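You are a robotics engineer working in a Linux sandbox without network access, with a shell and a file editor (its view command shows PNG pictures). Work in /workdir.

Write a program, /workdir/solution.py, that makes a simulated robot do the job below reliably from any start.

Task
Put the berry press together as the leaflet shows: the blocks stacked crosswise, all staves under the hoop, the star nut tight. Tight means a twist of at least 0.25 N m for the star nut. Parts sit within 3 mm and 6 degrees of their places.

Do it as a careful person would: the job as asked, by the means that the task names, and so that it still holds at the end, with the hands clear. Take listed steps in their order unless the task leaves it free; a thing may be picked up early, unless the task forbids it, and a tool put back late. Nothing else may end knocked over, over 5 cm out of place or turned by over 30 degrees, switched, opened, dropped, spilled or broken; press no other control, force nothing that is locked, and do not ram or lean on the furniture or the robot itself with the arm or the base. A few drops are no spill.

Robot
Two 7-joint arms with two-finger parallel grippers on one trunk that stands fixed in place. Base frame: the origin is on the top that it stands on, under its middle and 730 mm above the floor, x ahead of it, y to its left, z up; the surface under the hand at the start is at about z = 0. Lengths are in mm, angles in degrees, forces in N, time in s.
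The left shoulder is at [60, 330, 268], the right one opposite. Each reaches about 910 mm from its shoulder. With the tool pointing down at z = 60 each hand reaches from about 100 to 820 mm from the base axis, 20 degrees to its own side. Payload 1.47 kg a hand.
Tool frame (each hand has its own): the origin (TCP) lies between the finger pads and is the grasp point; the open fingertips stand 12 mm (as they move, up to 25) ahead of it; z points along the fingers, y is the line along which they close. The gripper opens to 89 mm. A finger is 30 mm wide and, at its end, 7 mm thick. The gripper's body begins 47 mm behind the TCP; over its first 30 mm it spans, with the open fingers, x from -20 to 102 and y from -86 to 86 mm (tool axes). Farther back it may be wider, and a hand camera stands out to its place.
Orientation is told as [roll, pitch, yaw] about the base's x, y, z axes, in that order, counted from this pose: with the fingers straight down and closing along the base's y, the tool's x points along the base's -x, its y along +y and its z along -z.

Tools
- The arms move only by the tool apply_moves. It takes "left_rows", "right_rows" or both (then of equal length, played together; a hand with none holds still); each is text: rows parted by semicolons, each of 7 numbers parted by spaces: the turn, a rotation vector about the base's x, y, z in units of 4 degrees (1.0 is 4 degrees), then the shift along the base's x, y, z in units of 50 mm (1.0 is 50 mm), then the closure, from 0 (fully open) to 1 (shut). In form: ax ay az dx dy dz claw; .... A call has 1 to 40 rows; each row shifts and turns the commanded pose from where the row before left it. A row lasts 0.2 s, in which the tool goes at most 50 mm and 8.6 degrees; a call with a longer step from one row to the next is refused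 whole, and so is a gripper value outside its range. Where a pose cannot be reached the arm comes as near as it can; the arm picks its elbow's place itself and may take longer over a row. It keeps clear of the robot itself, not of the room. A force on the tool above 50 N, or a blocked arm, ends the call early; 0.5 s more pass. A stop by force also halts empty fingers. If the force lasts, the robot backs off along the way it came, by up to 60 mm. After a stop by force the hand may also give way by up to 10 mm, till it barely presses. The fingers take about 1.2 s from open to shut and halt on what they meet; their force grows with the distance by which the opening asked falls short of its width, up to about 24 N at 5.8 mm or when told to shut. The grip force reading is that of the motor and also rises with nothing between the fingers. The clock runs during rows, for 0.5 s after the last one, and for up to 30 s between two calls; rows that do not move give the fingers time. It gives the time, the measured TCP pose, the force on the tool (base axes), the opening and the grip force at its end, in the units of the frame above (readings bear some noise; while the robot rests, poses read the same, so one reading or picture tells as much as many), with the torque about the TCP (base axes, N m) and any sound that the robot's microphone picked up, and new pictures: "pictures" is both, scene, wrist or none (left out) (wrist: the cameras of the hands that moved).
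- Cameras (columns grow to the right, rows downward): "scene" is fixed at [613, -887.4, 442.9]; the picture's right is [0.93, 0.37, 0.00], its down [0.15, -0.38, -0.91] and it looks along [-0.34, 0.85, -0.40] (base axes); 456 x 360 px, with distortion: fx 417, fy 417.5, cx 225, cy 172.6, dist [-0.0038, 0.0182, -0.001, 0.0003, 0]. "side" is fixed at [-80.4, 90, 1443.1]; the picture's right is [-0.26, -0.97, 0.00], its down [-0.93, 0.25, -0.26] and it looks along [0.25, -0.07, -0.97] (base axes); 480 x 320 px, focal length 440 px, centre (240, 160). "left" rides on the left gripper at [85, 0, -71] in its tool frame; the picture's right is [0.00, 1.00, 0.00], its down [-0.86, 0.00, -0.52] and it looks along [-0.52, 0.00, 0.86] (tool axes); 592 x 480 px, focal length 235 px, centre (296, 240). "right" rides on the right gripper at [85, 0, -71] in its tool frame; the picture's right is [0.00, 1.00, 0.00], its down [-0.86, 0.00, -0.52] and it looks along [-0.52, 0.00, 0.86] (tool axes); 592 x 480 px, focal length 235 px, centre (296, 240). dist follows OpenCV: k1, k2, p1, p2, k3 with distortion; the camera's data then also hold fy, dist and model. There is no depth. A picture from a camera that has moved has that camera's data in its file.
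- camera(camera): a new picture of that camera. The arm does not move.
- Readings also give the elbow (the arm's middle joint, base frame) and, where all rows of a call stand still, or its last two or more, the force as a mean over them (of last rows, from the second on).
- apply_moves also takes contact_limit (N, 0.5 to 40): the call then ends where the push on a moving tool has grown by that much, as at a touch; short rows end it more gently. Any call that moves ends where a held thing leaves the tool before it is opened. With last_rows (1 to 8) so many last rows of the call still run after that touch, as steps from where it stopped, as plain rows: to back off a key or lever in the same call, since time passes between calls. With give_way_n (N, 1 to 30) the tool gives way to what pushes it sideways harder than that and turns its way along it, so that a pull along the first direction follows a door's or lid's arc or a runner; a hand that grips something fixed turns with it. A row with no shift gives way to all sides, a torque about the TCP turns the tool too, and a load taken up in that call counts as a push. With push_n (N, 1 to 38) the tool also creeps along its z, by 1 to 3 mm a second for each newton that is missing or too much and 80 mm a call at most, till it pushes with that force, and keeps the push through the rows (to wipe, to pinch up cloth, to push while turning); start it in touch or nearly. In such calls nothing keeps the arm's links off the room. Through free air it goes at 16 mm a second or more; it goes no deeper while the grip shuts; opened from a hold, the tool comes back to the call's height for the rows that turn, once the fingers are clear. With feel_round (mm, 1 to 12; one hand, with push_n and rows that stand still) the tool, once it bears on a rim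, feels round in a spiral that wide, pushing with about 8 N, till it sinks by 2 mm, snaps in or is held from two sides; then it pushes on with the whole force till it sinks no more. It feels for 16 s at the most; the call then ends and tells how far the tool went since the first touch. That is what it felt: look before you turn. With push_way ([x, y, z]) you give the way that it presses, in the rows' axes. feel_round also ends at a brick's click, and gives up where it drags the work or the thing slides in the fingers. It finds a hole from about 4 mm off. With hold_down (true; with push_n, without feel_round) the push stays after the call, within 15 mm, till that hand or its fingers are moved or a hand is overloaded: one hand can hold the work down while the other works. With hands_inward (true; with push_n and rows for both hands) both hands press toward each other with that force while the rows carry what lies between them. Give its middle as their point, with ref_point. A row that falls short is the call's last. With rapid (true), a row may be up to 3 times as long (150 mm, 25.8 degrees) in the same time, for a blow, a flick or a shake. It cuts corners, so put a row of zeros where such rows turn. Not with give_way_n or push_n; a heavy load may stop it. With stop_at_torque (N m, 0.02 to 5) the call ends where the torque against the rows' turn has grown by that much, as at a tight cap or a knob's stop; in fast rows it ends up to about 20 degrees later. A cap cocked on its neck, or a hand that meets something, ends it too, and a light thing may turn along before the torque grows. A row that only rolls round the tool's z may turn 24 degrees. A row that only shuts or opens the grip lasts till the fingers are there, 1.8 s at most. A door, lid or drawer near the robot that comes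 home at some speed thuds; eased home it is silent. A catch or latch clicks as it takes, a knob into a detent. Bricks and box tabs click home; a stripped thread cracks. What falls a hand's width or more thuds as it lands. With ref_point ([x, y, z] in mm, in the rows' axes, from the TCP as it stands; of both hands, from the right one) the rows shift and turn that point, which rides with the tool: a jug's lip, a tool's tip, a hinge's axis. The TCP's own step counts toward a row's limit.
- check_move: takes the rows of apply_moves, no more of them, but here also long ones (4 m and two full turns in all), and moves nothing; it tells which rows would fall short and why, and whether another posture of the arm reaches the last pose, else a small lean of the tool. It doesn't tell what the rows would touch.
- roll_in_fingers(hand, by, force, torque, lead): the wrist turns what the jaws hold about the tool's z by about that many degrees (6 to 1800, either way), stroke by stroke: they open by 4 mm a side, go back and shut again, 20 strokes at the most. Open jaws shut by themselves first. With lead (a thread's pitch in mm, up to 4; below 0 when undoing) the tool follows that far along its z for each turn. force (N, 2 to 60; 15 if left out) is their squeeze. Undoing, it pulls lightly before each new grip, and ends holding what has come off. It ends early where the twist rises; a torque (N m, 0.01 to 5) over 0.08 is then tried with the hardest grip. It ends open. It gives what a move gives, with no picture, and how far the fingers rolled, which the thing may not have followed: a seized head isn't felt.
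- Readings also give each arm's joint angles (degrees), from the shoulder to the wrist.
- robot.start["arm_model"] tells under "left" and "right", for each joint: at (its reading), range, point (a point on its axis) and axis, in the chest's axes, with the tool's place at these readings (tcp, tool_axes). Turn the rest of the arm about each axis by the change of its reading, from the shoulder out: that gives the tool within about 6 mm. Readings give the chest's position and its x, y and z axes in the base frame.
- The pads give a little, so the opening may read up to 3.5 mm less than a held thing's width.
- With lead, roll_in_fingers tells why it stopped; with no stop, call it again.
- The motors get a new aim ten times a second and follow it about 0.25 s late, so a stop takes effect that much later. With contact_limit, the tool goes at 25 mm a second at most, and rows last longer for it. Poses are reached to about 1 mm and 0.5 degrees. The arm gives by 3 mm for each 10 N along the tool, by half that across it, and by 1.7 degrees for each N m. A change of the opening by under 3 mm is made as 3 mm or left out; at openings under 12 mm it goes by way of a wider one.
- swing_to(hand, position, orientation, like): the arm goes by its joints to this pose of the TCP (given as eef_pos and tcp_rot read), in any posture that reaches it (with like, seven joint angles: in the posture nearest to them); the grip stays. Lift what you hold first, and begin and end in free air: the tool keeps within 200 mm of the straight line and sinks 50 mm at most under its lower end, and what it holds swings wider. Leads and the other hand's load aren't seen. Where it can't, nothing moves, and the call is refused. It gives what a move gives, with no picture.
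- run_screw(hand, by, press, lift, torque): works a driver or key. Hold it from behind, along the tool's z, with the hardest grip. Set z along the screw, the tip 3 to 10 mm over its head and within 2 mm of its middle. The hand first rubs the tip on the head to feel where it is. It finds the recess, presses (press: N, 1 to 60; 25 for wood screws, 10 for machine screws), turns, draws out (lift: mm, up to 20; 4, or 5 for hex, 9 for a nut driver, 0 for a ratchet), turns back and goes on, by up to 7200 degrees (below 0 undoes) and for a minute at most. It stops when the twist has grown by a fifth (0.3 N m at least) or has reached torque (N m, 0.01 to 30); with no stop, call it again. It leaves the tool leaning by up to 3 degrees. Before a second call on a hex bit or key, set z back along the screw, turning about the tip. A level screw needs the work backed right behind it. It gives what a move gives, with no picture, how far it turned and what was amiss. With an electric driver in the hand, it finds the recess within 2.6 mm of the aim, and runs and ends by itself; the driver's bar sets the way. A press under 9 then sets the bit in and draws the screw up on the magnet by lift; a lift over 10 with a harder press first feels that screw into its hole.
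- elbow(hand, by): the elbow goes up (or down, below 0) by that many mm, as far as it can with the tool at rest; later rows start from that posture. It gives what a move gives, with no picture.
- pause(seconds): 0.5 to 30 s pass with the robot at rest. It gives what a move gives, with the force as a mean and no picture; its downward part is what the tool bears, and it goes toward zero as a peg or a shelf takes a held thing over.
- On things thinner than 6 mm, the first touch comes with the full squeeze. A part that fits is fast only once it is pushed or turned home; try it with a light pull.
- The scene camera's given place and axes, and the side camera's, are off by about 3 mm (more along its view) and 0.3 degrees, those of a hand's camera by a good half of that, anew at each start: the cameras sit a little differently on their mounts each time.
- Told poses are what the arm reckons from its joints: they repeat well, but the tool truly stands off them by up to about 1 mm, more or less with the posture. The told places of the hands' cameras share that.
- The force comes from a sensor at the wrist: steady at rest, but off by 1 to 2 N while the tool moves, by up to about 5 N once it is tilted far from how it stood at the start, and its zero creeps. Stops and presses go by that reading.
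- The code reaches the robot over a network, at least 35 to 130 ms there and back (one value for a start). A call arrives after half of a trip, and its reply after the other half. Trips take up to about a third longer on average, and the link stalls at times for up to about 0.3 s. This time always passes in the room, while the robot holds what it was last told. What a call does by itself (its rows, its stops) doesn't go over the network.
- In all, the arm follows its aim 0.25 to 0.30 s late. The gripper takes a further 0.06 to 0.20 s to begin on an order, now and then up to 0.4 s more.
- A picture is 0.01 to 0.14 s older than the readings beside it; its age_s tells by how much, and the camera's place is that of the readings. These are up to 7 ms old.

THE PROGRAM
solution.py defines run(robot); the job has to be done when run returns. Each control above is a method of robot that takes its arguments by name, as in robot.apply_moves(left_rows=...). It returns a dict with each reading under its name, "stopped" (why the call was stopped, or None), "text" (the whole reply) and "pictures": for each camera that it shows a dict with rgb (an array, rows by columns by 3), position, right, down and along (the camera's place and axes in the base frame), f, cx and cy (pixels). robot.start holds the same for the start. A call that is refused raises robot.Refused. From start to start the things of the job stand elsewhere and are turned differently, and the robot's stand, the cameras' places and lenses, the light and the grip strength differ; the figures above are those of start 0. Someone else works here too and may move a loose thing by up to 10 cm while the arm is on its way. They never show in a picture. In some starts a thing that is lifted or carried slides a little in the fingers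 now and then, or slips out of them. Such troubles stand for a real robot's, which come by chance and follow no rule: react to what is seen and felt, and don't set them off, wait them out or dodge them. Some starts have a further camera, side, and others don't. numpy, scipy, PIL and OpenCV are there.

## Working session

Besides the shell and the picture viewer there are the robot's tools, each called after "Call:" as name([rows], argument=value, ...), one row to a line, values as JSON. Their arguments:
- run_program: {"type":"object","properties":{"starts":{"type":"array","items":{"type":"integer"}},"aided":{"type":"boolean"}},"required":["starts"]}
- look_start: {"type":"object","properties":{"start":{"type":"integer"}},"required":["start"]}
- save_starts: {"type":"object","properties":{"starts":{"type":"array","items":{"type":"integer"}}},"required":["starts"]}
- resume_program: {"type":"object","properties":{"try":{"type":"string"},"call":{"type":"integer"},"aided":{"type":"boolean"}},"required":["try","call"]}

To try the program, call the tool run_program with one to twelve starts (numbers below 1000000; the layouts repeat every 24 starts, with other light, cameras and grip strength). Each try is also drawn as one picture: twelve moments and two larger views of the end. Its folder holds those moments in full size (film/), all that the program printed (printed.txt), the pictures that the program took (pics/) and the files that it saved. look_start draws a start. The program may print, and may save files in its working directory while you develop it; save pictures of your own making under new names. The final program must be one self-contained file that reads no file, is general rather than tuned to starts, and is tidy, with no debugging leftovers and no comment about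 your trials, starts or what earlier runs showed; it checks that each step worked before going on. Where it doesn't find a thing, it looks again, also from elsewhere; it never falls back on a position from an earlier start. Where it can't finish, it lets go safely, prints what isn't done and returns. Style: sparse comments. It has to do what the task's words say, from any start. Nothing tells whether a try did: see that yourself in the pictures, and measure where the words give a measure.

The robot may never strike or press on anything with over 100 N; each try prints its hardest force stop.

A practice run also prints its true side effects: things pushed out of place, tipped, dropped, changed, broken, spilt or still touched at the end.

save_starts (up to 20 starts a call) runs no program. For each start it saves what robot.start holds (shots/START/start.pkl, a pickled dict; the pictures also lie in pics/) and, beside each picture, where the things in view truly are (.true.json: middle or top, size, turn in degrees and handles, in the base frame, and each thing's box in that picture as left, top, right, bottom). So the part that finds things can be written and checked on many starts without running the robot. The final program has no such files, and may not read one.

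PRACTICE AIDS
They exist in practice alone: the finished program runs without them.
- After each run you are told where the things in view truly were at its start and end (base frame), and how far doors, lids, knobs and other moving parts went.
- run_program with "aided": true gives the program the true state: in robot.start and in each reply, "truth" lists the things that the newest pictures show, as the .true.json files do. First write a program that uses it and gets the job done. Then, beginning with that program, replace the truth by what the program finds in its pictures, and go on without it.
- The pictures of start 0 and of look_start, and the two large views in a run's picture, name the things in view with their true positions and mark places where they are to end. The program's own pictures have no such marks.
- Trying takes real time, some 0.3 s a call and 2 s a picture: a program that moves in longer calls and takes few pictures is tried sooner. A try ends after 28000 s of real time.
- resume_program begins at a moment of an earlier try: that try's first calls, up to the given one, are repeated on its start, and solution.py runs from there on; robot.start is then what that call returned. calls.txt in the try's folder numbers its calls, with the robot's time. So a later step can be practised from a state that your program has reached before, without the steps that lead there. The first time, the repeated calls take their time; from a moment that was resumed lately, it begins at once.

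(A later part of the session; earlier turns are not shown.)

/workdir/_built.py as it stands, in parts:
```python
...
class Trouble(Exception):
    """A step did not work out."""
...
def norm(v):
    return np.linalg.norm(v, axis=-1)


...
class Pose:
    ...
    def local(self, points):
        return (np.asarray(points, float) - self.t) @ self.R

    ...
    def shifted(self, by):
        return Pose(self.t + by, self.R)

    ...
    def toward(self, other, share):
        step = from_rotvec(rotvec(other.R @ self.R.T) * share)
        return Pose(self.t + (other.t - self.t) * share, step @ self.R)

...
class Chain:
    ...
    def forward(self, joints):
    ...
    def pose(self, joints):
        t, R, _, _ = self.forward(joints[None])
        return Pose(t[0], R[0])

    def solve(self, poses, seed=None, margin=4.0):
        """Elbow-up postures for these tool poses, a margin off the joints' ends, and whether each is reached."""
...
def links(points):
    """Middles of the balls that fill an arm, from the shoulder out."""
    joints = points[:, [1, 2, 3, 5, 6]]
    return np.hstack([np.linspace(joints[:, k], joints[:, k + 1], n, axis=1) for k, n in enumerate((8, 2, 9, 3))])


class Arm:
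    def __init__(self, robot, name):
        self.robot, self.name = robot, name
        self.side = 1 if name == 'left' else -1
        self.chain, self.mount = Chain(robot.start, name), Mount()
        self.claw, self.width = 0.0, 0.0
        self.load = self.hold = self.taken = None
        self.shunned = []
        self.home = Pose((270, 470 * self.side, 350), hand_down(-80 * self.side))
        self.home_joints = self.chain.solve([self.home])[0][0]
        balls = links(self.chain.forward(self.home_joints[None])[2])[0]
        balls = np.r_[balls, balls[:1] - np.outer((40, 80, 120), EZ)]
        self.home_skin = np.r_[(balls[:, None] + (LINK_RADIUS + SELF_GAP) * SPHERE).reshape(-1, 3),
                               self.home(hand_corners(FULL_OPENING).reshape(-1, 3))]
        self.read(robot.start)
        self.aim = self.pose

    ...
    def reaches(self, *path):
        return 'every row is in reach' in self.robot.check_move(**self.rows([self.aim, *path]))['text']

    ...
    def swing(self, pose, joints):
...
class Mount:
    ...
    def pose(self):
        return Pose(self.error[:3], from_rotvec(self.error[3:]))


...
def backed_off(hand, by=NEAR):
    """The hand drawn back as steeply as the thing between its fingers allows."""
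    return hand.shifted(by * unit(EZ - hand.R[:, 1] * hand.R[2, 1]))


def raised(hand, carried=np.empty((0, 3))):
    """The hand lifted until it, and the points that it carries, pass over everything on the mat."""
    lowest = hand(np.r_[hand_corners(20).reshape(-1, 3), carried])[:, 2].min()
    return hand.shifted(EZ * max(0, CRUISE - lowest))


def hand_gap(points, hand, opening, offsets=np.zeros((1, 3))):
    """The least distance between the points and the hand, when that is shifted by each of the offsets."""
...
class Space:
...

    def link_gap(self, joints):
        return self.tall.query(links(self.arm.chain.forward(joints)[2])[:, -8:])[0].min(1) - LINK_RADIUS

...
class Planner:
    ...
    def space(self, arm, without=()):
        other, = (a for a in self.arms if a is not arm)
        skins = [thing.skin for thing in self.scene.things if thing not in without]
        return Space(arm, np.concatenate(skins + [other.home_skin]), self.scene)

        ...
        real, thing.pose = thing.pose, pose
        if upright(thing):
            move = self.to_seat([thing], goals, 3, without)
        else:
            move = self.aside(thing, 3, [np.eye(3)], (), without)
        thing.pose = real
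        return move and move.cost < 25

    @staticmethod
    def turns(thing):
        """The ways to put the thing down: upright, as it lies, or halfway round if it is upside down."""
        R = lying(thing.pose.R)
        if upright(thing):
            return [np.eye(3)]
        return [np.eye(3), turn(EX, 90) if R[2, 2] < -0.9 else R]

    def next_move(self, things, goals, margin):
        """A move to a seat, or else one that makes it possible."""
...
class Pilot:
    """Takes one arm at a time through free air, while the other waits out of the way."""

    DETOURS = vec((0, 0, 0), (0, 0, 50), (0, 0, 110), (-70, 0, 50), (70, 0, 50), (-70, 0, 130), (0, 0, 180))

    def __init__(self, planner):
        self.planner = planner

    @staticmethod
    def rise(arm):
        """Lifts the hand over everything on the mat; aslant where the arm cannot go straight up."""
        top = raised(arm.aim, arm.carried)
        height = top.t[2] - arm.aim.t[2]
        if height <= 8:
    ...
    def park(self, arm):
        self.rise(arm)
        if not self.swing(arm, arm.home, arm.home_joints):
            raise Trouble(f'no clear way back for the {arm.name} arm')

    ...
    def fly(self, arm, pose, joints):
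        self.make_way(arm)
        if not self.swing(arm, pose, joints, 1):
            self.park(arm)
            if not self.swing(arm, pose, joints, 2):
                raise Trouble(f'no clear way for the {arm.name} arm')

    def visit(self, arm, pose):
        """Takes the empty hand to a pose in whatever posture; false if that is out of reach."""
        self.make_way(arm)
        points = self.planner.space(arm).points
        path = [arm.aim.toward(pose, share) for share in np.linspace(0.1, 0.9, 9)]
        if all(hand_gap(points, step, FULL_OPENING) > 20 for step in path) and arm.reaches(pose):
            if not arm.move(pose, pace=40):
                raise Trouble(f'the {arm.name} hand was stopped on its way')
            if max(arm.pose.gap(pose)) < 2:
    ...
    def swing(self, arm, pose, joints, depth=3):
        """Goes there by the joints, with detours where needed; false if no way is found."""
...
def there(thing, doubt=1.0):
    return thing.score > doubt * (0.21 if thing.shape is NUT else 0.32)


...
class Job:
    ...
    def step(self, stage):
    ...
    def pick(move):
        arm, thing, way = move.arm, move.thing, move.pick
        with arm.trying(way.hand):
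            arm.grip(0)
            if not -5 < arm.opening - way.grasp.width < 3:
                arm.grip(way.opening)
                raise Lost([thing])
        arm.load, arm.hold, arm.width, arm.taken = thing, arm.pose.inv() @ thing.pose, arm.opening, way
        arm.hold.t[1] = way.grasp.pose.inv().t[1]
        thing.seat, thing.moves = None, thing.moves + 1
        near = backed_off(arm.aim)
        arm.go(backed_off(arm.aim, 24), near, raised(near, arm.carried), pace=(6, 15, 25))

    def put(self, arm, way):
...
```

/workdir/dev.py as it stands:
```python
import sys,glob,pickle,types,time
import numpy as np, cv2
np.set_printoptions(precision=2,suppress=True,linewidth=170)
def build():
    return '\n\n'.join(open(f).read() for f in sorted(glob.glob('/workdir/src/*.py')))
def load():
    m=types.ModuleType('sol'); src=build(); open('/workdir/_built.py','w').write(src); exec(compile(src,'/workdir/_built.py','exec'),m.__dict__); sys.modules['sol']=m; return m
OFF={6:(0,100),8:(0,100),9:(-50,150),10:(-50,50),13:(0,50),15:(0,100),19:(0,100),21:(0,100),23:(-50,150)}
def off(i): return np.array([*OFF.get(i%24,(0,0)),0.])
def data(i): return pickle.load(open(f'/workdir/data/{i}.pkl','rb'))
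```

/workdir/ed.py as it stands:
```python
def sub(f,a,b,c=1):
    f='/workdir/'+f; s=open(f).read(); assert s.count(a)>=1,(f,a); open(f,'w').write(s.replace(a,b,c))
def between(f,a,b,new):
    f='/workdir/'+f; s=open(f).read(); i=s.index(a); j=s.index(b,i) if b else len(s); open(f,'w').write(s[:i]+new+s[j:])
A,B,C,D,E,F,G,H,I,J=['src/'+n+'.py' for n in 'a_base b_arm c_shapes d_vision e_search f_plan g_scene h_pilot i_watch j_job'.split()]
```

```bash
cd /workdir && python3 - <<'E'
from ed import *
sub(B,'''        balls = links(self.chain.forward(self.home_joints[None])[2])[0]
        balls = np.r_[balls, balls[:1] - np.outer((40, 80, 120), EZ)]
''','''        _, _, points, axes = self.chain.forward(self.home_joints[None])
        shoulder = points[0, 0] - np.r_[np.outer((40, 80, 120), EZ), 50 * self.side * axes[:, 1]]
        balls = np.r_[links(points)[0], shoulder]
''')
E
cat t_routes.py; python3 t_routes.py | tail -60; cat t_plan.py; cat harness.py
```

```text
import glob,re,sys,collections,numpy as np
OFF={6:(0,100),8:(0,100),15:(0,100),19:(0,100),21:(0,100),9:(-50,150),23:(-50,150),10:(-50,50),13:(0,50)}
tot=collections.Counter()
for f in sorted(glob.glob('runs/*/log.txt')):
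    r=f.split('/')[1]
    if int(r[:3])<int(sys.argv[1]): continue
    s=int(r.split('start')[1]); ox,oy=OFF.get(s%24,(0,0))
    L=open(f).read().split('\n'); cur=None
    for l in L:
        if ' PLAN ' in l and 'failed' not in l: cur=dict(plan=l,sw=[],ref=0)
        elif cur is None: continue
        elif ' refine ' in l: cur['ref']=1
        elif '. swing' in l and cur['ref']:
            p=list(map(float,re.search(r'swing . \(([^)]*)\)',l).group(1).split())); cur['sw'].append(p)
        elif '  load ' in l or 'TROUBLE' in l:
            if cur['sw']:
                tot[len(cur['sw'])]+=1
                v=np.array(cur['sw'][:-1]).reshape(-1,3)
                if len(v):
                    home=any(abs(abs(p[1])-470)<2 and abs(p[0]-270)<2 for p in v); tot['home']+=home
                    if int(r[:3])>=int(sys.argv[2]): print(r,cur['plan'][:5],re.sub(r' y-?[\d.]+ t[\d.]+ sc\S+','',cur['plan'][16:]).split(' gap')[0][5:],'HOME' if home else '',v.round().astype(int).tolist())
            cur=None
print(tot)
from vt import *
import sys,types
class FakeRobot:
    def __init__(s,i): s.start=pickle.load(open(f'shots/{i}/start.pkl','rb'))
def setup(i):
    L,E=pickle.load(open(f'/workdir/data/scene{i}.pkl','rb')); K=[]
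    for n,t,R,s,lv in L:
        K.append(Thing(SH[n],Pose(t,R),s)); K[-1].level=lv
    J=Job(FakeRobot(i)); J.scene.things=K
    return J
CNT=collections.Counter()
def fswing(a,pose,joints):
    CNT['swing']+=1; a.pose=a.aim=pose; a.joints=joints; return True
def fgo(a,*path,**k):
    for p in path:
        a.joints=a.chain.solve([p],a.joints)[0][0]; a.pose=a.aim=p
Arm.swing=fswing; Arm.go=fgo
def fly(J,m):
    a=m.arm; s=''
    try:
        a.opening=m.pick.opening; J.pilot.fly(a,m.pick.top,m.pick.joints)
    except Trouble as e: s+='[NOWAY pick %s]'%e; fswing(a,m.pick.top,m.pick.joints)
    a.load,a.hold,a.opening=m.thing,m.pick.grasp.pose.inv(),m.pick.grasp.width
    w=wound_back(a,m.put) if m.thing.shape is NUT and isinstance(m.put.pose,Goal) else m.put
    try: J.pilot.fly(a,w.top,w.joints)
    except Trouble as e: s+='[NOWAY put %s]'%e; fswing(a,w.top,w.joints)
    a.load=None; a.opening=m.put.opening
    return s
def go(i,verbose,stop=None):
    J=setup(i); sc=J.scene; CNT.clear()
    for a in J.arms: fswing(a,a.home,a.home_joints)
    t00=time.time(); txt=''; n=0; tf=0
    while sc.undone():
        st=sc.undone()[0]; t0=time.time()
        try: m=J.plan(st)
        except Trouble as e:
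            things=e.things; G=sc.goals(st)
            if stop: return J
            txt+=' FAIL(%s %s)'%(st.shape.name,[t.middle.round() for t in things]); things[0].seat=G[0].seat; things[0].pose=G[0].shifted(-EZ*st.drop); continue
        if isinstance(m,Shove):
            txt+=' SHOVE(%s %s gap %.1f cost %.0f tilt %d)'%(m.arm.name,m.by.round(),m.pick.gap,m.pick.cost,angle(m.pick.hand.R[:,2],-EZ)); m.thing.pose=m.thing.pose.shifted(m.by-4*unit(m.by)); m.thing.moves+=1; continue
        th=m.thing; final=isinstance(m.put.pose,Goal); n+=1
        if verbose: print('%.1fs'%(time.time()-t0),desc(th),m.arm.name,'final' if final else 'aside %s'%m.put.pose.t.round(),'gap %.1f %.1f'%(m.pick.gap,m.put.gap),'cost %.1f %.1f %.1f'%(m.pick.cost,m.pick.grasp.cost,m.put.cost),'w',m.pick.grasp.width,'op',m.pick.opening,m.put.opening,'tilt %d %d'%(angle(m.pick.hand.R[:,2],-EZ),angle(m.put.hand.R[:,2],-EZ)))
        t1=time.time()
        txt+=' %s%s%d%s'%(th.shape.name[:2] if th.shape is not NUT else 'N',m.arm.name[0].upper(),m.cost,'' if final else '*')+('!' if m.pick.gap<3 else '')+fly(J,m); tf+=time.time()-t1
        th.moves+=1
        if final: th.pose=m.put.pose.shifted(-EZ*st.drop); th.seat=m.put.pose.seat
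        else: th.pose=m.put.pose; th.seat=None
    print(i,'%.0fs (fly %.0f) moves %d swings %d'%(time.time()-t00,tf,n,CNT['swing']),txt,flush=True)
if __name__=='__main__':
    for i in sys.argv[1:]: go(int(i),len(sys.argv)==2)
import os
os.environ.setdefault('OMP_NUM_THREADS','1')
import sys; sys.path.insert(0,'/workdir')
import dev,pickle,cv2,time,traceback,functools,numpy as np
cv2.setNumThreads(1)
S=dev.load(); globals().update({k:v for k,v in S.__dict__.items() if not k.startswith('__')})
open('built.py','w').write(dev.build())
LOG=open('log.txt','w'); T0=time.time(); ST=dict(n=0,t=0,truth={},pic=0,rt=0,job=None,view=None)
os.makedirs('ov',exist_ok=True)
def log(*a): print('%4d %5.0f %4.0f'%(ST['n'],ST['t'],time.time()-T0),*a,file=LOG,flush=True)
NAME={'round strainer':STRAINER,'half pressing plate':PLATE,'press block':BLOCK,'red thrust disc':DISC,'basket stave':STAVE}
def f1(v): return '('+' '.join('%.1f'%x for x in np.ravel(v))+')'
def desc(t):
    R=t.pose.R; return '%s %s y%.1f t%.1f sc%.2f%s'%(t.shape.name,f1(t.middle),heading(R[:,0]),angle(R[:,2],EZ),t.score,'L' if t.level else '')
def err(t):
    L=[k for k in ST['truth'] if NAME.get(k['name']) is t.shape]
    if not L: return ''
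    k=min(L,key=lambda k:norm(np.array(k['centre'])-t.middle)); e=t.middle-k['centre']
    if norm(e)>25: return ''
    return 'ERR%s true y%s t%s'%(f1(e),k['yaw'],k['tilt'])
class Proxy:
    def __init__(s,r): s.r=r; s.start=r.start; s.Refused=r.Refused
    def __getattr__(s,name):
        f=getattr(s.r,name)
        def call(**k):
            t=time.time(); ST['n']+=1
            try: r=f(**k)
            except s.r.Refused as e:
                log('   REFUSED',name,str(e)[:200]); raise
            ST['rt']+=time.time()-t; ST['t']=r.get('time',ST['t'])
            if name=='camera': ST['truth']=r.get('truth',[])
            hand=k.get('hand') or k.get('camera') or ('left' if 'left_rows' in k else 'right')
            if name=='check_move':
                if 'every row is in reach' not in r['text']: log('   CHECK',r['text'][:300])
            elif name!='camera':
                log('      .',name[:5],hand[0],f1(r[hand+'_eef_pos']),f1(r[hand+'_tcp_rot']),'F',f1(r[hand+'_wrist_force']),'op',r[hand+'_opening'],'j7 %.0f'%r[hand+'_joint angles'][6],(r.get('stopped') or '').replace('the force on the tool changed by as much as was asked','TOUCH').split('; the commanded')[0][:160])
                snd=[v for kk,v in r.items() if 'sound' in kk or 'heard' in kk]
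                if snd: log('   SOUND',snd)
            return r
        return call
COL={'stave':(0,255,0),'block':(255,255,0),'base':(0,255,255)}
def overlay(view,tag,things=None):
    allt=ST['job'].scene.things; s=2
    im=cv2.resize(view.rgb[...,::-1],None,fx=s,fy=s,interpolation=cv2.INTER_CUBIC)
    for t in things or allt:
        if not len(t.shape.points): continue
        m=Match(t,[view],allt)
        for u,v in view.project(t.pose(t.shape.points[m.index])):
            cv2.circle(im,(int(((u+.5)*s-.5)*16),int(((v+.5)*s-.5)*16)),16,COL.get(t.shape.name,(255,0,255)),-1,cv2.LINE_AA,4)
    cv2.imwrite('ov/%04d_%s.jpg'%(view.n,tag),im,[1,88])
def dump(tag):
    J=ST['job']
    d=dict(things=[(t.shape.name,t.pose.t,t.pose.R,t.score,t.level,t.moves,[(i,j) for i,st in enumerate(STAGES) for j,q in enumerate(st.seats) if q is t.seat]) for t in J.scene.things],
        arms=[dict(error=a.mount.error.copy(),white=a.mount.white,claw=a.claw,aim=(a.aim.t,a.aim.R),load=J.scene.things.index(a.load) if a.load in J.scene.things else None,hold=a.hold and (a.hold.t,a.hold.R),width=a.width) for a in J.arms],start={k:v for k,v in J.robot.start.items() if k!='pictures'})
    pickle.dump(d,open('ov/%04d_%s.state'%(ST['n'],tag),'wb'))
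def wrap(cls,name,before=None,after=None):
    raw=cls.__dict__[name]; static=isinstance(raw,staticmethod); f=raw.__func__ if static else raw
    def g(*a,**k):
        c=before(*a,**k) if before else None
        try: r=f(*a,**k)
        except Trouble as e:
            if after: after(c,e,*a,**k)
            raise
        if after: after(c,r,*a,**k)
        return r
    setattr(cls,name,staticmethod(g) if static else g)
def a_look(c,v,arm):
    v.n=ST['n']; ST['view']=v
    pickle.dump(dict(jpg=cv2.imencode('.png',v.rgb)[1],told=(v.told.t,v.told.R),f=v.f,centre=v.centre,tool=(v.tool.t,v.tool.R),opening=arm.opening,hand=arm.name,error=arm.mount.error.copy(),white=arm.mount.white,truth=ST['truth'],hold=arm.load and (arm.load.shape.name,arm.hold.t,arm.hold.R,arm.taken.hand.R),things=[(t.shape.name,t.pose.t,t.pose.R,t.level,bool(t.seat)) for t in ST['job'].scene.things]),open('ov/%04d.view'%v.n,'wb'))
wrap(Arm,'look',after=a_look)
def a_survey(c,r,w,*a,**k):
    log('SURVEY',r or '',[f1(a.mount.error*[1,1,1,10,10,10]) for a in w.arms],'missing',[(s.name,w.scene.missing(s)) for s in (RACK,BOARD,*PARTS) if w.scene.missing(s)])
    for t in w.scene.things[1:]:
        if t not in c: log('    ',desc(t),err(t))
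wrap(Watch,'survey',lambda w:[],a_survey)
wrap(Watch,'find_missing',lambda w,*a,**k:(log('FIND',a[1:],ROUNDS.index(a[0][0])),list(w.scene.things))[1],a_survey)
def a_gone(c,r,w,things,views,*a):
    if r: log('  GONE',[desc(t) for t in r]); overlay(views[-1],'gone')
wrap(Watch,'gone',after=a_gone)
def a_refine(c,r,w,t,views):
    log('   refine',desc(t),'moved',f1(t.pose.t-c.t),'%.1f'%c.gap(t.pose)[1],err(t),r or ''); overlay(views[-1],'refine',[t])
wrap(Watch,'refine',lambda w,t,v:t.pose,a_refine)
wrap(Watch,'review',lambda w,t,v:t.pose,a_refine)
wrap(Watch,'audit',lambda w,v:log('AUDIT',len(v)),lambda c,r,w,v:[log('    ',desc(t),'seat' if t.seat else 'LOOSE',err(t),r or '') for t in w.scene.parts if norm((t.middle-w.scene.press.pose.t)[:2])<110 and not t.seat])
def a_press(c,r,w,views): log('   press moved',f1(w.scene.press.pose.t-c.t),'%.2f'%c.gap(w.scene.press.pose)[1],r if isinstance(r,Exception) else f1(np.r_[r.t,rotvec(r.R)]))
wrap(Watch,'refine_press',lambda w,v:w.scene.press.pose,a_press)
def a_load(c,r,w,arm,view):
    d=arm.hold@c.inv(); t=arm.load
    log('   load',desc(t),'in hand',f1(arm.hold(t.shape.middle)-c(t.shape.middle)),f1(rotvec(d.R)),err(t)); overlay(view,'load',[t,w.scene.press])
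wrap(Watch,'follow_load',lambda w,arm,v:arm.hold,a_load)
def a_plan(c,m,j,st):
    if isinstance(m,Exception): return log('PLAN failed',st.name,m)
    if isinstance(m,Drag): return log('PLAN drag %.1fs'%(time.time()-c),desc(m.thing),m.arm.name,f1(m.goal.t),'gap %.1f'%m.pick.gap)
    if isinstance(m,Shove): return log('PLAN shove ASIDE %.1fs'%(time.time()-c),desc(m.thing),m.arm.name,f1(m.by),'gap %.1f'%m.pick.gap)
    log('PLAN',st.name,'%.1fs'%(time.time()-c),desc(m.thing),m.arm.name,'final' if isinstance(m.put.pose,Goal) else 'ASIDE','to',f1(m.put.pose.t),'gap %.1f %.1f'%(m.pick.gap,m.put.gap),'cost %.1f %.1f %.1f'%(m.pick.cost,m.pick.grasp.cost,m.put.cost),'w',m.pick.grasp.width,'op',m.pick.opening,m.put.opening,'tilt %d %d'%(angle(m.pick.hand.R[:,2],-EZ),angle(m.put.hand.R[:,2],-EZ)))
wrap(Job,'plan',lambda j,st:(dump('plan'),time.time())[1],a_plan)
def a_lower(c,r,j,arm,target,stage): log('  LOWER',r or '','calls',ST['n']-c[0],'height %.1f'%(arm.load.pose.t[2]-target.t[2]),'side',f1((arm.aim.t-c[1])[:2]))
wrap(Job,'lower',lambda j,arm,*a:(ST['n'],arm.aim.t),a_lower)
def a_check(c,r,j,arm,t,seat):
    log('  CHECK',desc(t),'seated' if t.seat else 'NOT SEATED' if seat else 'aside',f1(misfit(t,j.scene.press.pose@seat)) if seat else '',err(t),r or '')
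wrap(Job,'check',after=a_check)
class Abort(Exception): pass
def b_step(j,st):
    n=sum(bool(t.seat) for t in j.scene.parts); ST['best']=max(ST.get('best',0),n); ST.setdefault('cnt',collections.Counter())[n]+=1
    if n<ST['best']-ST.get('back',2) or ST['cnt'][n]>ST.get('limit',9) or n>=ST.get('upto',99): raise Abort('%d seated, best %d'%(n,ST['best']))
wrap(Job,'step',b_step,lambda c,r,*a:r and log('TROUBLE',r))
wrap(Job,'recover',after=lambda c,r,*a:r and log('TROUBLE in recover',r))
wrap(Planner,'put_down',lambda p,arm,goals:log('  REPLAN put',len(goals)))
def b_roll(*a,**k):
    if ST.get('noroll'): raise Abort('nut engaged')
wrap(Arm,'roll',b_roll)
wrap(Job,'feel_top',after=lambda c,r,*a:log('  NUT TOP',r))
AIM=open('aim.txt','w')
wrap(Arm,'move',after=lambda c,r,a,*p,**k:print(ST['n'],a.name,int(r is True),int('contact_limit' in k),int(bool(a.load)),*np.round(np.r_[a.aim.t,a.pose.t-a.aim.t,rotvec(a.pose.R@a.aim.R.T)],2),file=AIM,flush=True))
wrap(Job,'trim',lambda j,arm,t:(ST['n'],arm.load.pose.t-t.t),lambda c,r,j,arm,t:log('  TRIM',ST['n']-c[0],f1(c[1]),f1(arm.load.pose.t-t.t)))
init=Job.__init__
def init2(s,r): init(s,r); ST['job']=s
Job.__init__=init2
SH={s.name:s for s in (STAND,PRESS,UNDERLAY,RACK,BOARD,HOOP,STRAINER,DISC,PLATE,NUT,BLOCK,STAVE)}
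def restore(J,d):
    J.scene.things[:]=[]
    for n,t,R,sc,lv,mv,seat in d['things']:
        k=Thing(SH[n],Pose(t,Rotation.from_matrix(R).as_matrix()),sc); k.level,k.moves=lv,mv; k.seat=STAGES[seat[0][0]].seats[seat[0][1]] if seat else None; J.scene.things.append(k)
    J.scene.shift_press(J.scene.press.pose)
    for k in J.scene.things:
        if k.seat and 'snap' in ST: k.pose=J.scene.press.pose@k.seat
    for a,e in zip(J.arms,d['arms']):
        a.mount.error,a.mount.white,a.claw,a.aim,a.width=e['error'],e['white'],e['claw'],Pose(*e['aim']),e['width']
        a.aim=a.pose if max(a.aim.gap(a.pose))>3 else a.aim
        if e['load'] is not None: a.load,a.hold=J.scene.things[e['load']],Pose(*e['hold'])
def main(robot,state=None):
    robot=Proxy(robot)
    if state:
        d=pickle.load(open(state,'rb')); robot.start={**d['start'],**robot.start}; ST['n']=int(os.path.basename(state)[:4])
        Watch.survey=lambda w:restore(ST['job'],d)
    try: S.run(robot)
    except Abort as e:
        log('ABORT',e); print('ABORT',e)
    except Exception:
        log('CRASH',traceback.format_exc()); print('CRASH')
    log('END','undone',[s.name for s in ST['job'].scene.undone()],'robot time %.0f'%ST['rt'])
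def inject(plan,seed=0):
    """plan: {seated count: share of the descent}: the load is let go over the press"""
    import re
    rng=np.random.default_rng(seed+int(re.search(r'start(\d+)',os.getcwd()).group(1)))
    plan=dict(plan(rng)); log('INJECT plan',plan); old=Job.line_up
    def line_up(j,arm,way,stage):
        n=sum(bool(t.seat) for t in j.scene.parts)
        if stage is not ASIDE and n in plan:
            share=plan.pop(n); thing=arm.load
            hover=way.hand.shifted(EZ*(stage.hover-stage.drop))
            arm.move(arm.aim.toward(hover,share),contact_limit=8)
            log('INJECT drop',thing.shape.name,'share %.2f'%share,f1(thing.middle))
            arm.grip(min(89,arm.opening+4)); arm.move(rest=3); arm.grip(0)
            if arm.empty:
                j.doubts.append([thing,j.scene.press]); raise Trouble('injected drop')
        return old(j,arm,way,stage)
    Job.line_up=line_up
def inject_pick(plan,seed=0):
    """plan: {seated count: tilt}: the load is let go right after it has been lifted"""
    import re
    rng=np.random.default_rng(seed+int(re.search(r'start(\d+)',os.getcwd()).group(1)))
    plan=dict(plan(rng)); log('INJECT pick plan',plan); old=Job.put
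    def put(j,arm,way):
        n=sum(bool(t.seat) for t in j.scene.parts)
        if n in plan and isinstance(way.pose,Goal):
            tilt=plan.pop(n); thing=arm.load
            for sgn in (1,-1):
                p=arm.aim.turned(turn(arm.aim.R[:,1],sgn*tilt),arm.aim.t).shifted(20*EZ)
                if arm.reaches(p): arm.move(p); break
            log('INJECT drop',thing.shape.name,'tilt %.0f'%tilt,f1(thing.middle))
            arm.grip(min(89,arm.opening+10)); arm.move(rest=3); arm.grip(0)
            raise Trouble('injected drop')
        return old(j,arm,way)
    Job.put=put
def inject_way(plan,seed=0):
    """plan: {seated count: number of drops}: the load is let go somewhere between its pick and the press"""
    import re
    rng=np.random.default_rng(seed+int(re.search(r'start(\d+)',os.getcwd()).group(1)))
    plan=dict(plan(rng)); log('INJECT way plan',plan); old=Job.put; first={}
    S.PATIENCE=S.MOST_SEARCHES=999
    def put(j,arm,way):
        n=sum(bool(t.seat) for t in j.scene.parts)
        if plan.get(n) and isinstance(way.pose,Goal):
            thing=arm.load; src=first.setdefault(n,thing.middle)
            with arm.trying(way.hand): j.pilot.fly(arm,way.top,way.joints)
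            for k in range(9):
                by=((src-thing.middle)*rng.uniform(0,1)**1.3+rng.normal(0,12,3))*(1,1,0)
                if arm.reaches(arm.aim.shifted(by)): arm.go(arm.aim.shifted(by)); break
            plan[n]-=1; ST['cnt'][n]=0
            d=(thing.middle-j.scene.press.pose.t)
            log('INJECT drop',thing.shape.name,f1(thing.middle),'r %.0f'%norm(d[:2]))
            arm.grip(min(89,arm.opening+5)); arm.move(rest=3); arm.grip(0)
            if arm.empty:
                j.doubts.append([thing]); raise Trouble('injected drop')
        return old(j,arm,way)
    Job.put=putTraceback (most recent call last):
  File "/workdir/t_routes.py", line 6, in <module>
    if int(r[:3])<int(sys.argv[1]): continue
                      ~~~~~~~~^^^
IndexError: list index out of range
```

```bash
cd /workdir && python3 t_routes.py 45 47 | cut -c1-220 | tail -70; ./lg 052_start112 0 3000 all | grep -v 'press moved' | tail -n +1 | awk '/PLAN staves/{c++} c>=1' | grep -n -B14 -A3 'TROUBLE' | cut -c1-200 | head -60
```

```text
051_start91  555  staves 0.6s stave (586.3 -224.7 5.7) left ASIDE to (365.6 206.0 58.0)  [[460, 100, 294]]
051_start91  596  staves 0.4s stave (579.6 -298.4 5.7) right ASIDE to (365.6 206.0 58.0)  [[464, -21, 326]]
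051_start91  678  staves 0.5s stave (338.0 223.3 13.8) left ASIDE to (335.6 226.0 58.0)  [[289, 179, 428]]
051_start92  102  strainer 0.2s strainer (360.5 110.6 17.3) left final to (340.5 -74.3 40.3)  [[336, 35, 238]]
051_start92  676  upper blocks 15.0s block (356.3 -78.0 95.1) right ASIDE to (345.5 125.3 21.0)  [[386, -59, 261]]
051_start92  823  lower blocks 3.0s block (359.2 -84.8 89.8) left ASIDE to (235.9 -244.9 21.0)  [[304, -185, 248]]
051_start92  847  lower blocks 8.8s block (308.9 -91.9 68.7) right ASIDE to (345.5 155.3 21.0)  [[285, 14, 202]]
051_start92 1424  star nut 0.7s star nut (408.1 -241.5 31.3) right ASIDE to (379.4 -264.7 30.3)  [[370, -245, 201]]
051_start92 1444  star nut 0.2s star nut (357.1 -262.1 30.3) left ASIDE to (355.9 -264.7 7.9)  [[341, -230, 142]]
051_start94  318  upper blocks 1.6s block (90.3 224.3 13.0) left ASIDE to (224.5 224.1 20.8) HOME [[270, 470, 350]]
051_start94  383  upper blocks 3.3s block (153.6 -371.0 11.0) right ASIDE to (334.6 124.3 18.8)  [[364, -355, 268]]
051_start94  414  upper blocks 0.3s block (333.3 123.6 18.8) left ASIDE to (334.6 124.3 20.8)  [[326, 135, 241]]
051_start94  645  staves 0.3s stave (557.7 -209.1 21.7) left ASIDE to (375.1 -245.7 58.1) HOME [[468, -175, 128], [269, 470, 350], [510, 179, 361]]
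051_start96  108  strainer 0.1s strainer (360.9 110.6 17.5) left final to (340.8 -74.3 40.4)  [[337, 35, 238]]
051_start96  329  upper blocks 3.6s block (152.8 -273.3 16.9) right ASIDE to (226.0 95.5 21.1) HOME [[270, -470, 350]]
051_start96  560  staves 0.9s stave (553.3 81.9 9.9) left ASIDE to (366.0 105.6 58.1)  [[502, 207, 288]]
051_start96  601  staves 14.6s stave (548.6 -263.8 5.9) right ASIDE to (366.0 105.6 58.1)  [[508, -70, 215]]
051_start96  856  star nut 0.6s star nut (363.9 -253.7 29.7) left ASIDE to (356.1 -264.4 7.8)  [[379, -221, 256]]
051_start96  964  star nut 2.1s star nut (308.7 -238.4 31.3) left ASIDE to (285.7 -252.7 30.2)  [[359, -241, 263]]
051_start96  993  star nut 11.5s star nut (306.7 -265.1 31.4) right ASIDE to (327.9 -344.1 30.2)  [[267, -310, 186]]
051_start96 1016  star nut 0.4s star nut (316.6 -363.5 30.1) right ASIDE to (316.1 -364.4 7.8)  [[277, -354, 242]]
051_start97  196  lower blocks 1.8s block (220.6 -393.6 21.6) right final to (340.3 -95.8 71.1)  [[313, -241, 228]]
051_start97  500  staves 0.3s stave (569.4 165.9 15.4) right ASIDE to (365.6 165.8 58.1)  [[436, 120, 172]]
051_start97  543  staves 0.5s stave (556.9 112.6 9.6) left ASIDE to (365.6 115.8 58.1)  [[410, 174, 176]]
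051_start98  108  strainer 0.1s strainer (348.5 111.4 17.0) left final to (340.2 -74.9 40.2)  [[327, 36, 238]]
051_start98  182  strainer 0.1s strainer (331.7 104.8 17.3) left final to (340.2 -74.9 40.2)  [[313, 30, 239]]
052_start101  102  strainer 0.2s strainer (338.2 114.7 17.5) left final to (340.4 -74.4 40.3)  [[319, 36, 240]]
052_start101  462  staves 0.3s stave (574.1 228.8 15.3) right ASIDE to (365.2 225.6 58.1)  [[433, 200, 178]]
052_start101  562  staves 0.3s stave (585.0 -505.8 5.9) right ASIDE to (365.3 105.6 58.1)  [[435, -136, 296]]
052_start102  173  lower blocks 2.0s block (82.5 -163.7 12.9) right final to (340.5 46.1 71.1) HOME [[270, -470, 350]]
052_start102  240  upper blocks 1.1s block (226.3 195.1 18.9) left ASIDE to (225.5 194.5 20.9)  [[232, 201, 241]]
052_start102  286  upper blocks 2.5s block (172.7 -274.8 19.1) right ASIDE to (225.5 194.5 20.9) HOME [[270, -470, 350]]
052_start102  493  staves 0.4s stave (566.1 198.9 15.1) left ASIDE to (365.4 204.6 57.9)  [[485, 327, 294]]
052_start102  535  staves 0.2s stave (580.5 327.3 5.9) left ASIDE to (365.3 324.6 57.8)  [[475, 281, 296]]
052_start103  169  strainer 0.1s strainer (360.9 107.6 17.2) left final to (339.7 -75.5 40.2)  [[335, 34, 237]]
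052_start103  668  staves 0.4s stave (558.0 -104.0 21.2) right ASIDE to (364.6 104.9 57.9)  [[482, -21, 268]]
052_start103  748  staves 0.6s stave (559.9 -289.5 15.6) left ASIDE to (364.6 204.9 57.9)  [[540, 124, 305]]
052_start103  830  staves 0.4s stave (569.7 -380.7 5.9) right ASIDE to (364.6 104.9 57.9)  [[465, -101, 279]]
052_start104  262  upper blocks 0.8s block (224.6 194.1 19.0) left ASIDE to (225.3 194.2 20.9)  [[229, 200, 240]]
052_start104  321  upper blocks 1.6s block (172.5 -300.0 19.1) right ASIDE to (225.3 194.2 20.9) HOME [[270, -470, 350]]
052_start104  759  staves 0.4s stave (543.7 -39.9 10.3) left ASIDE to (365.3 204.4 57.9)  [[440, 203, 175]]
052_start105  175  strainer 0.2s strainer (307.4 261.0 17.3) left final to (289.5 74.6 40.1)  [[276, 162, 289]]
052_start105  400  upper blocks 2.2s block (98.5 212.9 16.7) left ASIDE to (214.8 264.9 21.0) HOME [[270, 470, 350]]
052_start105  447  upper blocks 2.9s block (1.5 -217.3 12.9) right ASIDE to (214.8 264.9 21.0) HOME [[270, -470, 350], [538, -254, 328]]
052_start105  680  staves 0.7s stave (503.2 -177.6 33.4) left ASIDE to (314.8 254.9 57.9)  [[478, 182, 244]]
052_start105  916  staves 0.2s stave (175.1 214.8 58.1) left final to (269.6 13.7 91.2)  [[233, 116, 260]]
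052_start106  382  lower blocks 6.3s block (195.1 155.1 19.0) right ASIDE to (195.3 155.0 21.0)  [[204, 176, 307]]
052_start106  565  upper blocks 1.9s block (-27.2 -240.5 13.0) right ASIDE to (175.3 145.0 21.0) HOME [[25, -166, 369], [121, -166, 317], [269, -471, 350]]
052_start106  789  staves 0.4s stave (508.3 -177.4 26.8) right ASIDE to (315.3 155.0 58.0) HOME [[444, -29, 260], [270, -471, 350], [448, -285, 309]]
052_start107  102  strainer 0.6s strainer (360.4 109.5 17.3) left final to (340.4 -75.6 40.3)  [[335, 34, 238]]
052_start107  493  staves 0.3s stave (571.8 -348.3 15.3) right ASIDE to (365.4 104.4 57.9)  [[470, -94, 283]]
052_start107  537  staves 0.4s stave (562.3 -264.7 10.8) left ASIDE to (365.4 104.4 57.9)  [[499, 16, 262]]
052_start108  102  strainer 0.4s strainer (360.6 109.9 17.4) left final to (340.6 -75.2 40.3)  [[336, 34, 238]]
052_start108  201  lower blocks 7.3s block (121.2 -158.9 12.9) left final to (340.5 -53.3 71.1) HOME [[269, 469, 350]]
052_start109  102  strainer 0.9s strainer (360.2 160.0 17.5) left final to (340.4 -25.0 40.2)  [[327, 80, 234]]
052_start109  671  lower blocks 4.4s block (69.0 100.5 13.0) right final to (340.5 -45.9 71.1) HOME [[270, -470, 350]]
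052_start110  107  strainer 0.1s strainer (359.4 109.5 17.2) left final to (339.5 -75.5 40.2)  [[335, 35, 237]]
052_start110  206  lower blocks 5.5s block (112.3 -155.2 12.9) right final to (340.2 -97.3 71.1) HOME [[269, -470, 351]]
052_start110  578  staves 0.3s stave (559.8 -284.3 15.3) left ASIDE to (364.6 104.6 57.9)  [[536, -3, 181]]
052_start111  303  upper blocks 2.5s block (36.5 -176.4 12.9) right ASIDE to (224.6 193.9 21.1)  [[160, 35, 309]]
052_start111  613  staves 0.8s stave (553.8 -75.2 33.3) left ASIDE to (364.7 -156.1 57.9)  [[456, -107, 277]]
052_start111  810  star nut 1.6s star nut (221.7 -268.8 28.5) left ASIDE to (218.1 -288.7 32.8) HOME [[270, 470, 350]]
052_start111  836  star nut 1.9s star nut (223.7 -266.8 32.8) left ASIDE to (201.3 -267.9 32.8) HOME [[270, 470, 351], [475, 171, 322]]
052_start111 1007  star nut 0.2s star nut (379.9 -163.8 29.8) left ASIDE to (354.7 -166.1 7.9)  [[342, -154, 164]]
052_start111 1272  star nut 10.9s star nut (342.3 -94.1 28.1) right ASIDE to (344.7 -166.1 7.9)  [[325, -161, 227]]
052_start112  109  strainer 0.3s strainer (360.0 109.8 17.3) left final to (339.9 -75.1 40.2)  [[334, 35, 238]]
052_start112  154  half plates 0.2s half plate (399.1 297.1 15.8) left final to (340.6 -74.2 49.9)  [[376, 112, 253]]
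052_start112  243  upper blocks 1.7s block (224.6 95.8 19.2) left ASIDE to (225.1 94.8 21.2)  [[195, 169, 151]]
052_start112  774  staves 0.7s stave (554.5 -160.1 5.8) right ASIDE to (365.1 104.8 58.1)  [[421, -55, 272]]
Counter({1: 1180, 2: 180, 'home': 40, 4: 9, 3: 4})
168- 523   894 1127       . apply l (403.5 -74.8 188.0) (0.2 0.1 90.4) F (0.1 -0.2 0.5) op 24.0 j7 -40 
169- 524   894 1128    refine stave (402.8 -75.4 86.0) y92.1 t0.2 sc0.47L moved (-0.1 0.3 0.0) 2.1  True
170- 524   894 1128   CHECK stave (402.8 -75.4 86.0) y92.1 t0.2 sc0.47L seated (0.2 2.1)  
171- 524   894 1128 PLAN staves 0.3s stave (579.4 -331.4 15.3) y20.3 t90.0 sc0.71L right ASIDE to (365.1 104.8 58.1) gap 30.0 30.0 cost 4.0 3.0 7.8 w 12 op 34 24 tilt 29 60
172- 525   898 1131       . swing l (269.6 470.1 350.4) (0.0 0.1 -79.7) F (0.0 -0.3 0.5) op 24.0 j7 67 
173- 526   899 1132       . apply r (270.4 -469.8 350.5) (0.3 0.0 79.8) F (0.1 -0.4 0.3) op 34.4 j7 67 
174- 527   902 1134       . swing r (602.0 -332.9 202.1) (-0.3 -30.0 176.0) F (0.0 -0.5 0.4) op 34.4 j7 4 
175- 530   907 1139       . apply r (601.7 -332.8 83.5) (-0.3 -29.9 175.8) F (0.1 -0.6 0.4) op 34.4 j7 3 
176- 531   907 1140    refine stave (580.9 -331.6 15.3) y-178.8 t90.0 sc0.68L moved (1.5 -0.2 -0.0) 0.1  
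177- 532   911 1142       . apply r (603.9 -333.8 32.9) (-0.3 -29.9 175.8) F (0.1 -0.5 0.3) op 34.4 j7 3 
178- 533   912 1143       . apply r (603.6 -333.4 33.3) (-0.3 -29.9 175.8) F (0.0 -0.4 0.9) op 12.0 j7 3 
179- 534   915 1146       . apply r (603.6 -333.4 201.0) (0.0 -30.2 175.6) F (0.0 -0.6 -0.5) op 12.0 j7 4 
180- 535   917 1149       . swing r (424.2 -467.0 370.4) (-0.7 -11.6 119.7) F (-2.1 -5.1 7.9) op 0.0 j7 36 stopped (right hand): the held thing left the tool
181- 535   917 1149    SOUND ['thud']
182: 535   917 1149 TROUBLE the right arm was stopped on its way
183- 536   918 1150       . apply r (427.1 -461.2 365.8) (-0.2 -12.3 120.3) F (0.1 -0.3 0.3) op 0.0 j7 36 
184- 536   918 1150    SOUND ['thud']
185- 536   918 1150 FIND ([array([ 418.99, -447.14,  341.73])],) 0
--
338- 806  1268 1529       . apply l (363.4 103.2 111.7) (-0.2 0.0 89.2) F (0.3 -0.3 0.0) op 12.0 j7 -54 
339- 807  1271 1534       . apply l (363.2 103.6 272.7) (-0.2 0.0 89.3) F (0.2 -0.7 -0.3) op 12.0 j7 -55 
340- 808  1274 1537       . swing l (319.0 -136.5 271.0) (-0.1 0.1 161.9) F (0.5 -0.5 -0.2) op 12.0 j7 43 
341- 810  1274 1538    load stave (318.6 -136.6 217.3) y161.6 t0.2 sc0.52L in hand (0.0 0.3 0.1) (-0.0 -0.0 0.3) 
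342- 811  1280 1545       . apply l (319.9 -137.1 161.1) (-0.1 0.1 161.9) F (0.4 -0.6 0.0) op 12.0 j7 44 
343- 812  1280 1546    load stave (319.6 -137.5 107.2) y161.5 t0.2 sc0.28L in hand (0.2 0.2 0.2) (-0.0 -0.0 0.2) 
344- 813  1281 1547       . apply l (319.3 -136.5 161.2) (-0.5 -0.3 162.4) F (0.5 -0.3 -0.3) op 12.0 j7 44 
345- 814  1285 1561       . apply l (320.2 -136.8 139.6) (-0.5 -0.3 162.4) F (0.5 -0.4 0.9) op 12.0 j7 44 stopped in row 19 (left hand): TOUCH
346- 814  1285 1561   LOWER  calls 1 height -0.2 side (0.0 0.0)
347- 815  1286 1566       . apply l (320.2 -136.8 139.5) (-0.5 -0.3 162.4) F (0.4 -0.3 0.4) op 24.0 j7 44 
348- 816  1288 1571       . apply l (319.9 -137.1 190.0) (-0.4 -0.2 162.4) F (0.4 -0.4 0.0) op 24.0 j7 44 
349- 817  1288 1572    refine stave (319.0 -136.6 85.9) y161.4 t0.1 sc0.49L moved (-0.7 0.2 -0.0) 0.4  True
350- 817  1288 1572   CHECK stave (319.0 -136.6 85.9) y161.4 t0.1 sc0.49L seated (0.5 0.4)  
351- 817  1288 1572 PLAN failed staves could not make out or take hold of: a part
352: 817  1288 1572 TROUBLE could not make out or take hold of: a part
353- 817  1288 1572 FIND ([],) 0
354- 819  1293 1575       . apply l (269.2 409.6 223.0) (-0.2 35.1 -0.2) F (0.8 0.2 0.6) op 24.0 j7 -164 
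355- 820  1295 1577       . apply l (269.5 409.1 222.9) (-0.1 35.1 -0.2) F (0.5 0.1 0.6) op 88.8 j7 -164 
--
424- 984  1445 1732       . apply l (499.1 355.4 274.4) (-0.1 -9.6 35.1) F (0.1 -0.4 0.1) op 88.8 j7 -139 
425- 987  1446 1734       . apply l (499.0 505.6 274.6) (-0.2 -10.0 35.0) F (0.3 -0.7 0.3) op 88.8 j7 -160 
426- 989  1452 1740       . swing l (269.9 469.6 349.7) (0.1 0.0 -80.1) F (0.2 -0.1 0.1) op 88.8 j7 66 
427- 991  1456 1743       . apply r (279.2 -450.9 219.0) (-0.3 50.1 -35.1) F (0.1 -1.1 0.2) op 88.8 j7 142 
428- 994  1458 1747       . apply r (279.6 -300.1 218.7) (-0.3 49.9 -35.0) F (0.1 -0.8 0.1) op 88.8 j7 153 
429- 997  1460 1749       . apply r (279.0 -151.1 219.4) (-0.3 49.8 -34.9) F (0.2 -1.0 0.0) op 88.8 j7 163 
430- 999  1460 1751    CHECK right hand would fall short: row 1 (row 1: the arm would meet the robot's body; short by 80.0 mm and 0.0 degrees; another posture of the arm reaches the last pose)
431-1000  1466 1755       . swing r (279.7 -20.1 219.4) (0.0 50.1 -34.9) F (0.3 -0.8 0.1) op 88.8 j7 -134 
432-1003  1469 1758       . apply r (499.1 -75.9 275.7) (0.1 -9.8 -35.1) F (0.1 -1.3 0.2) op 88.8 j7 -107 
433-1006  1470 1760       . apply r (498.5 -205.8 274.3) (0.1 -9.8 -35.1) F (0.3 -0.8 0.1) op 88.8 j7 -122 
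434-1009  1473 1762       . apply r (499.0 -354.3 274.4) (0.0 -9.9 -35.1) F (0.1 -0.8 0.0) op 88.8 j7 -140 
435-1012  1474 1764       . apply r (498.3 -505.3 274.9) (0.1 -9.8 -35.1) F (0.0 -0.8 0.1) op 88.8 j7 -161 
436-1013  1474 1786 SURVEY  ['(0.5 1.7 -0.4 1.1 -2.9 -1.7)', '(0.4 0.2 0.9 0.8 1.4 -0.3)'] missing [('stave', 1)]
437-1013  1474 1786 PLAN failed staves could not make out or take hold of: a part
438:1013  1474 1786 TROUBLE could not make out or take hold of: a part
439-1013  1474 1786 FIND ([],) 1
440-1014  1502 1800       . swing r (270.5 -469.6 349.6) (-0.2 0.0 80.1) F (0.4 -0.9 0.1) op 88.8 j7 66 
441-1016  1504 1801       . apply l (217.5 469.8 220.8) (0.1 40.1 -30.1) F (-0.2 0.4 0.7) op 88.8 j7 126 
--
462-1077  1546 1836       . apply r (534.7 -447.3 239.6) (0.0 14.9 29.9) F (0.1 -0.8 -0.1) op 88.8 j7 120 
463-1080  1548 1838       . apply r (535.6 -308.2 239.6) (0.1 14.9 29.9) F (0.0 -0.9 0.0) op 88.8 j7 134 
464-1083  1550 1839       . apply r (535.4 -168.7 239.7) (-0.1 15.0 29.8) F (0.1 -0.9 -0.1) op 88.8 j7 147 
```

```bash
cd /workdir && python3 - <<'E'
from ed import *
sub(H,'''    def __init__(self, planner):
        self.planner = planner

''','''    INNER_TABLE = vec(295, 330, np.inf)

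    def __init__(self, planner):
        self.planner = planner

    def lift(self, arm):
        """Lifts the load. From near the table's edge it is first taken inward, as low as there is room."""
        mat, loose, near = self.planner.scene.mat.pose, backed_off(arm.aim, 24), backed_off(arm.aim)
        place = mat.local(arm.load.middle)
        inward = mat.R @ (np.clip(place, -self.INNER_TABLE, self.INNER_TABLE) - place)
        for low in (loose, near, near.shifted(40 * EZ)) if norm(inward) > 20 else ():
            over = low.shifted(inward)
            path = low, over, raised(over, arm.carried)
            if self.planner.space(arm, [arm.load]).gap_along(path) > 8 and arm.reaches(*path):
                arm.go(loose, low, pace=(6, 15))
                arm.go(over, contact_limit=8)
                return arm.go(path[-1], pace=25)
        arm.go(loose, near, raised(near, arm.carried), pace=(6, 15, 25))

''')
sub(H,'''(0, 0, 180))

    INNER''','''(0, 0, 180))
    INNER''')
sub(H,'''        if not self.swing(arm, pose, joints, 1):
            self.park(arm)
            if not self.swing(arm, pose, joints, 2):
                raise Trouble(f'no clear way for the {arm.name} arm')
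''','''        if not self.swing(arm, pose, joints, 1):
            if not (arm.load and self.turn_over_mat(arm, joints[6])):
                self.park(arm)
            if not self.swing(arm, pose, joints, 2):
                raise Trouble(f'no clear way for the {arm.name} arm')

    def turn_over_mat(self, arm, roll):
        """Takes the load to an easy posture over the mat, and rolls the wrist there."""
        hub = raised(Pose(self.planner.scene.mat.pose((30, 190 * arm.side, 0)), DOWN), arm.carried)
        (joints,), _ = arm.chain.solve([hub.shifted(10 * EZ)])
        postures = np.r_[joints[:6], arm.joints[6]], np.r_[joints[:6], roll]
        return all(self.swing(arm, arm.chain.pose(posture), posture, 2) for posture in postures)
''')
sub(F,'''    def link_gap(self, joints):''','''    def gap_along(self, path):
        """The least room round the hand and its load on a straight way through these poses."""
        steps = [a.toward(b, share) for a, b in zip(path, path[1:]) for share in np.linspace(0.1, 1, 10)]
        load = cKDTree(self.points).query([step(self.arm.carried) for step in steps], distance_upper_bound=30)[0]
        return min(load.min(), *(hand_gap(self.points, step, self.arm.opening) for step in steps))

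    def link_gap(self, joints):''')
sub(J,'''    @staticmethod
    def pick(move):''','''    def pick(self, move):''')
sub(J,'''        near = backed_off(arm.aim)
        arm.go(backed_off(arm.aim, 24), near, raised(near, arm.carried), pace=(6, 15, 25))
''','''        self.pilot.lift(arm)
''')
E
grep -n "pick" harness.py | head; python3 - <<'E'
import pickle,glob
L,E=pickle.load(open('/workdir/data/scene0.pkl','rb')); print([x[0] for x in L])
E
cat par.sh
```

```text
4:import dev,pickle,cv2,time,traceback,functools,numpy as np
55:    pickle.dump(d,open('ov/%04d_%s.state'%(ST['n'],tag),'wb'))
69:    pickle.dump(dict(jpg=cv2.imencode('.png',v.rgb)[1],told=(v.told.t,v.told.R),f=v.f,centre=v.centre,tool=(v.tool.t,v.tool.R),opening=arm.opening,hand=arm.name,error=arm.mount.error.copy(),white=arm.mount.white,truth=ST['truth'],hold=arm.load and (arm.load.shape.name,arm.hold.t,arm.hold.R,arm.taken.hand.R),things=[(t.shape.name,t.pose.t,t.pose.R,t.level,bool(t.seat)) for t in ST['job'].scene.things]),open('ov/%04d.view'%v.n,'wb'))
93:    if isinstance(m,Drag): return log('PLAN drag %.1fs'%(time.time()-c),desc(m.thing),m.arm.name,f1(m.goal.t),'gap %.1f'%m.pick.gap)
94:    if isinstance(m,Shove): return log('PLAN shove ASIDE %.1fs'%(time.time()-c),desc(m.thing),m.arm.name,f1(m.by),'gap %.1f'%m.pick.gap)
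95:    log('PLAN',st.name,'%.1fs'%(time.time()-c),desc(m.thing),m.arm.name,'final' if isinstance(m.put.pose,Goal) else 'ASIDE','to',f1(m.put.pose.t),'gap %.1f %.1f'%(m.pick.gap,m.put.gap),'cost %.1f %.1f %.1f'%(m.pick.cost,m.pick.grasp.cost,m.put.cost),'w',m.pick.grasp.width,'op',m.pick.opening,m.put.opening,'tilt %d %d'%(angle(m.pick.hand.R[:,2],-EZ),angle(m.put.hand.R[:,2],-EZ)))
134:        d=pickle.load(open(state,'rb')); robot.start={**d['start'],**robot.start}; ST['n']=int(os.path.basename(state)[:4])
159:def inject_pick(plan,seed=0):
163:    plan=dict(plan(rng)); log('INJECT pick plan',plan); old=Job.put
177:    """plan: {seated count: number of drops}: the load is let go somewhere between its pick and the press"""
['stand', 'base', 'leaflet', 'mat', 'rack', 'rack', 'hoop', 'strainer', 'thrust disc', 'half plate', 'half plate', 'block', 'block', 'block', 'block', 'stave', 'stave', 'stave', 'stave', 'stave', 'stave', 'stave', 'stave', 'stave', 'stave', 'star nut']
export OMP_NUM_THREADS=1 OPENBLAS_NUM_THREADS=1
p=$1; shift; a=(); b=(); k=0
for x in "$@"; do if (( k%2 )); then b+=($x); else a+=($x); fi; k=$((k+1)); done
python $p ${a[@]} > v/o1.txt 2>&1 & python $p ${b[@]} > v/o2.txt 2>&1; wait; cat v/o1.txt v/o2.txt
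```

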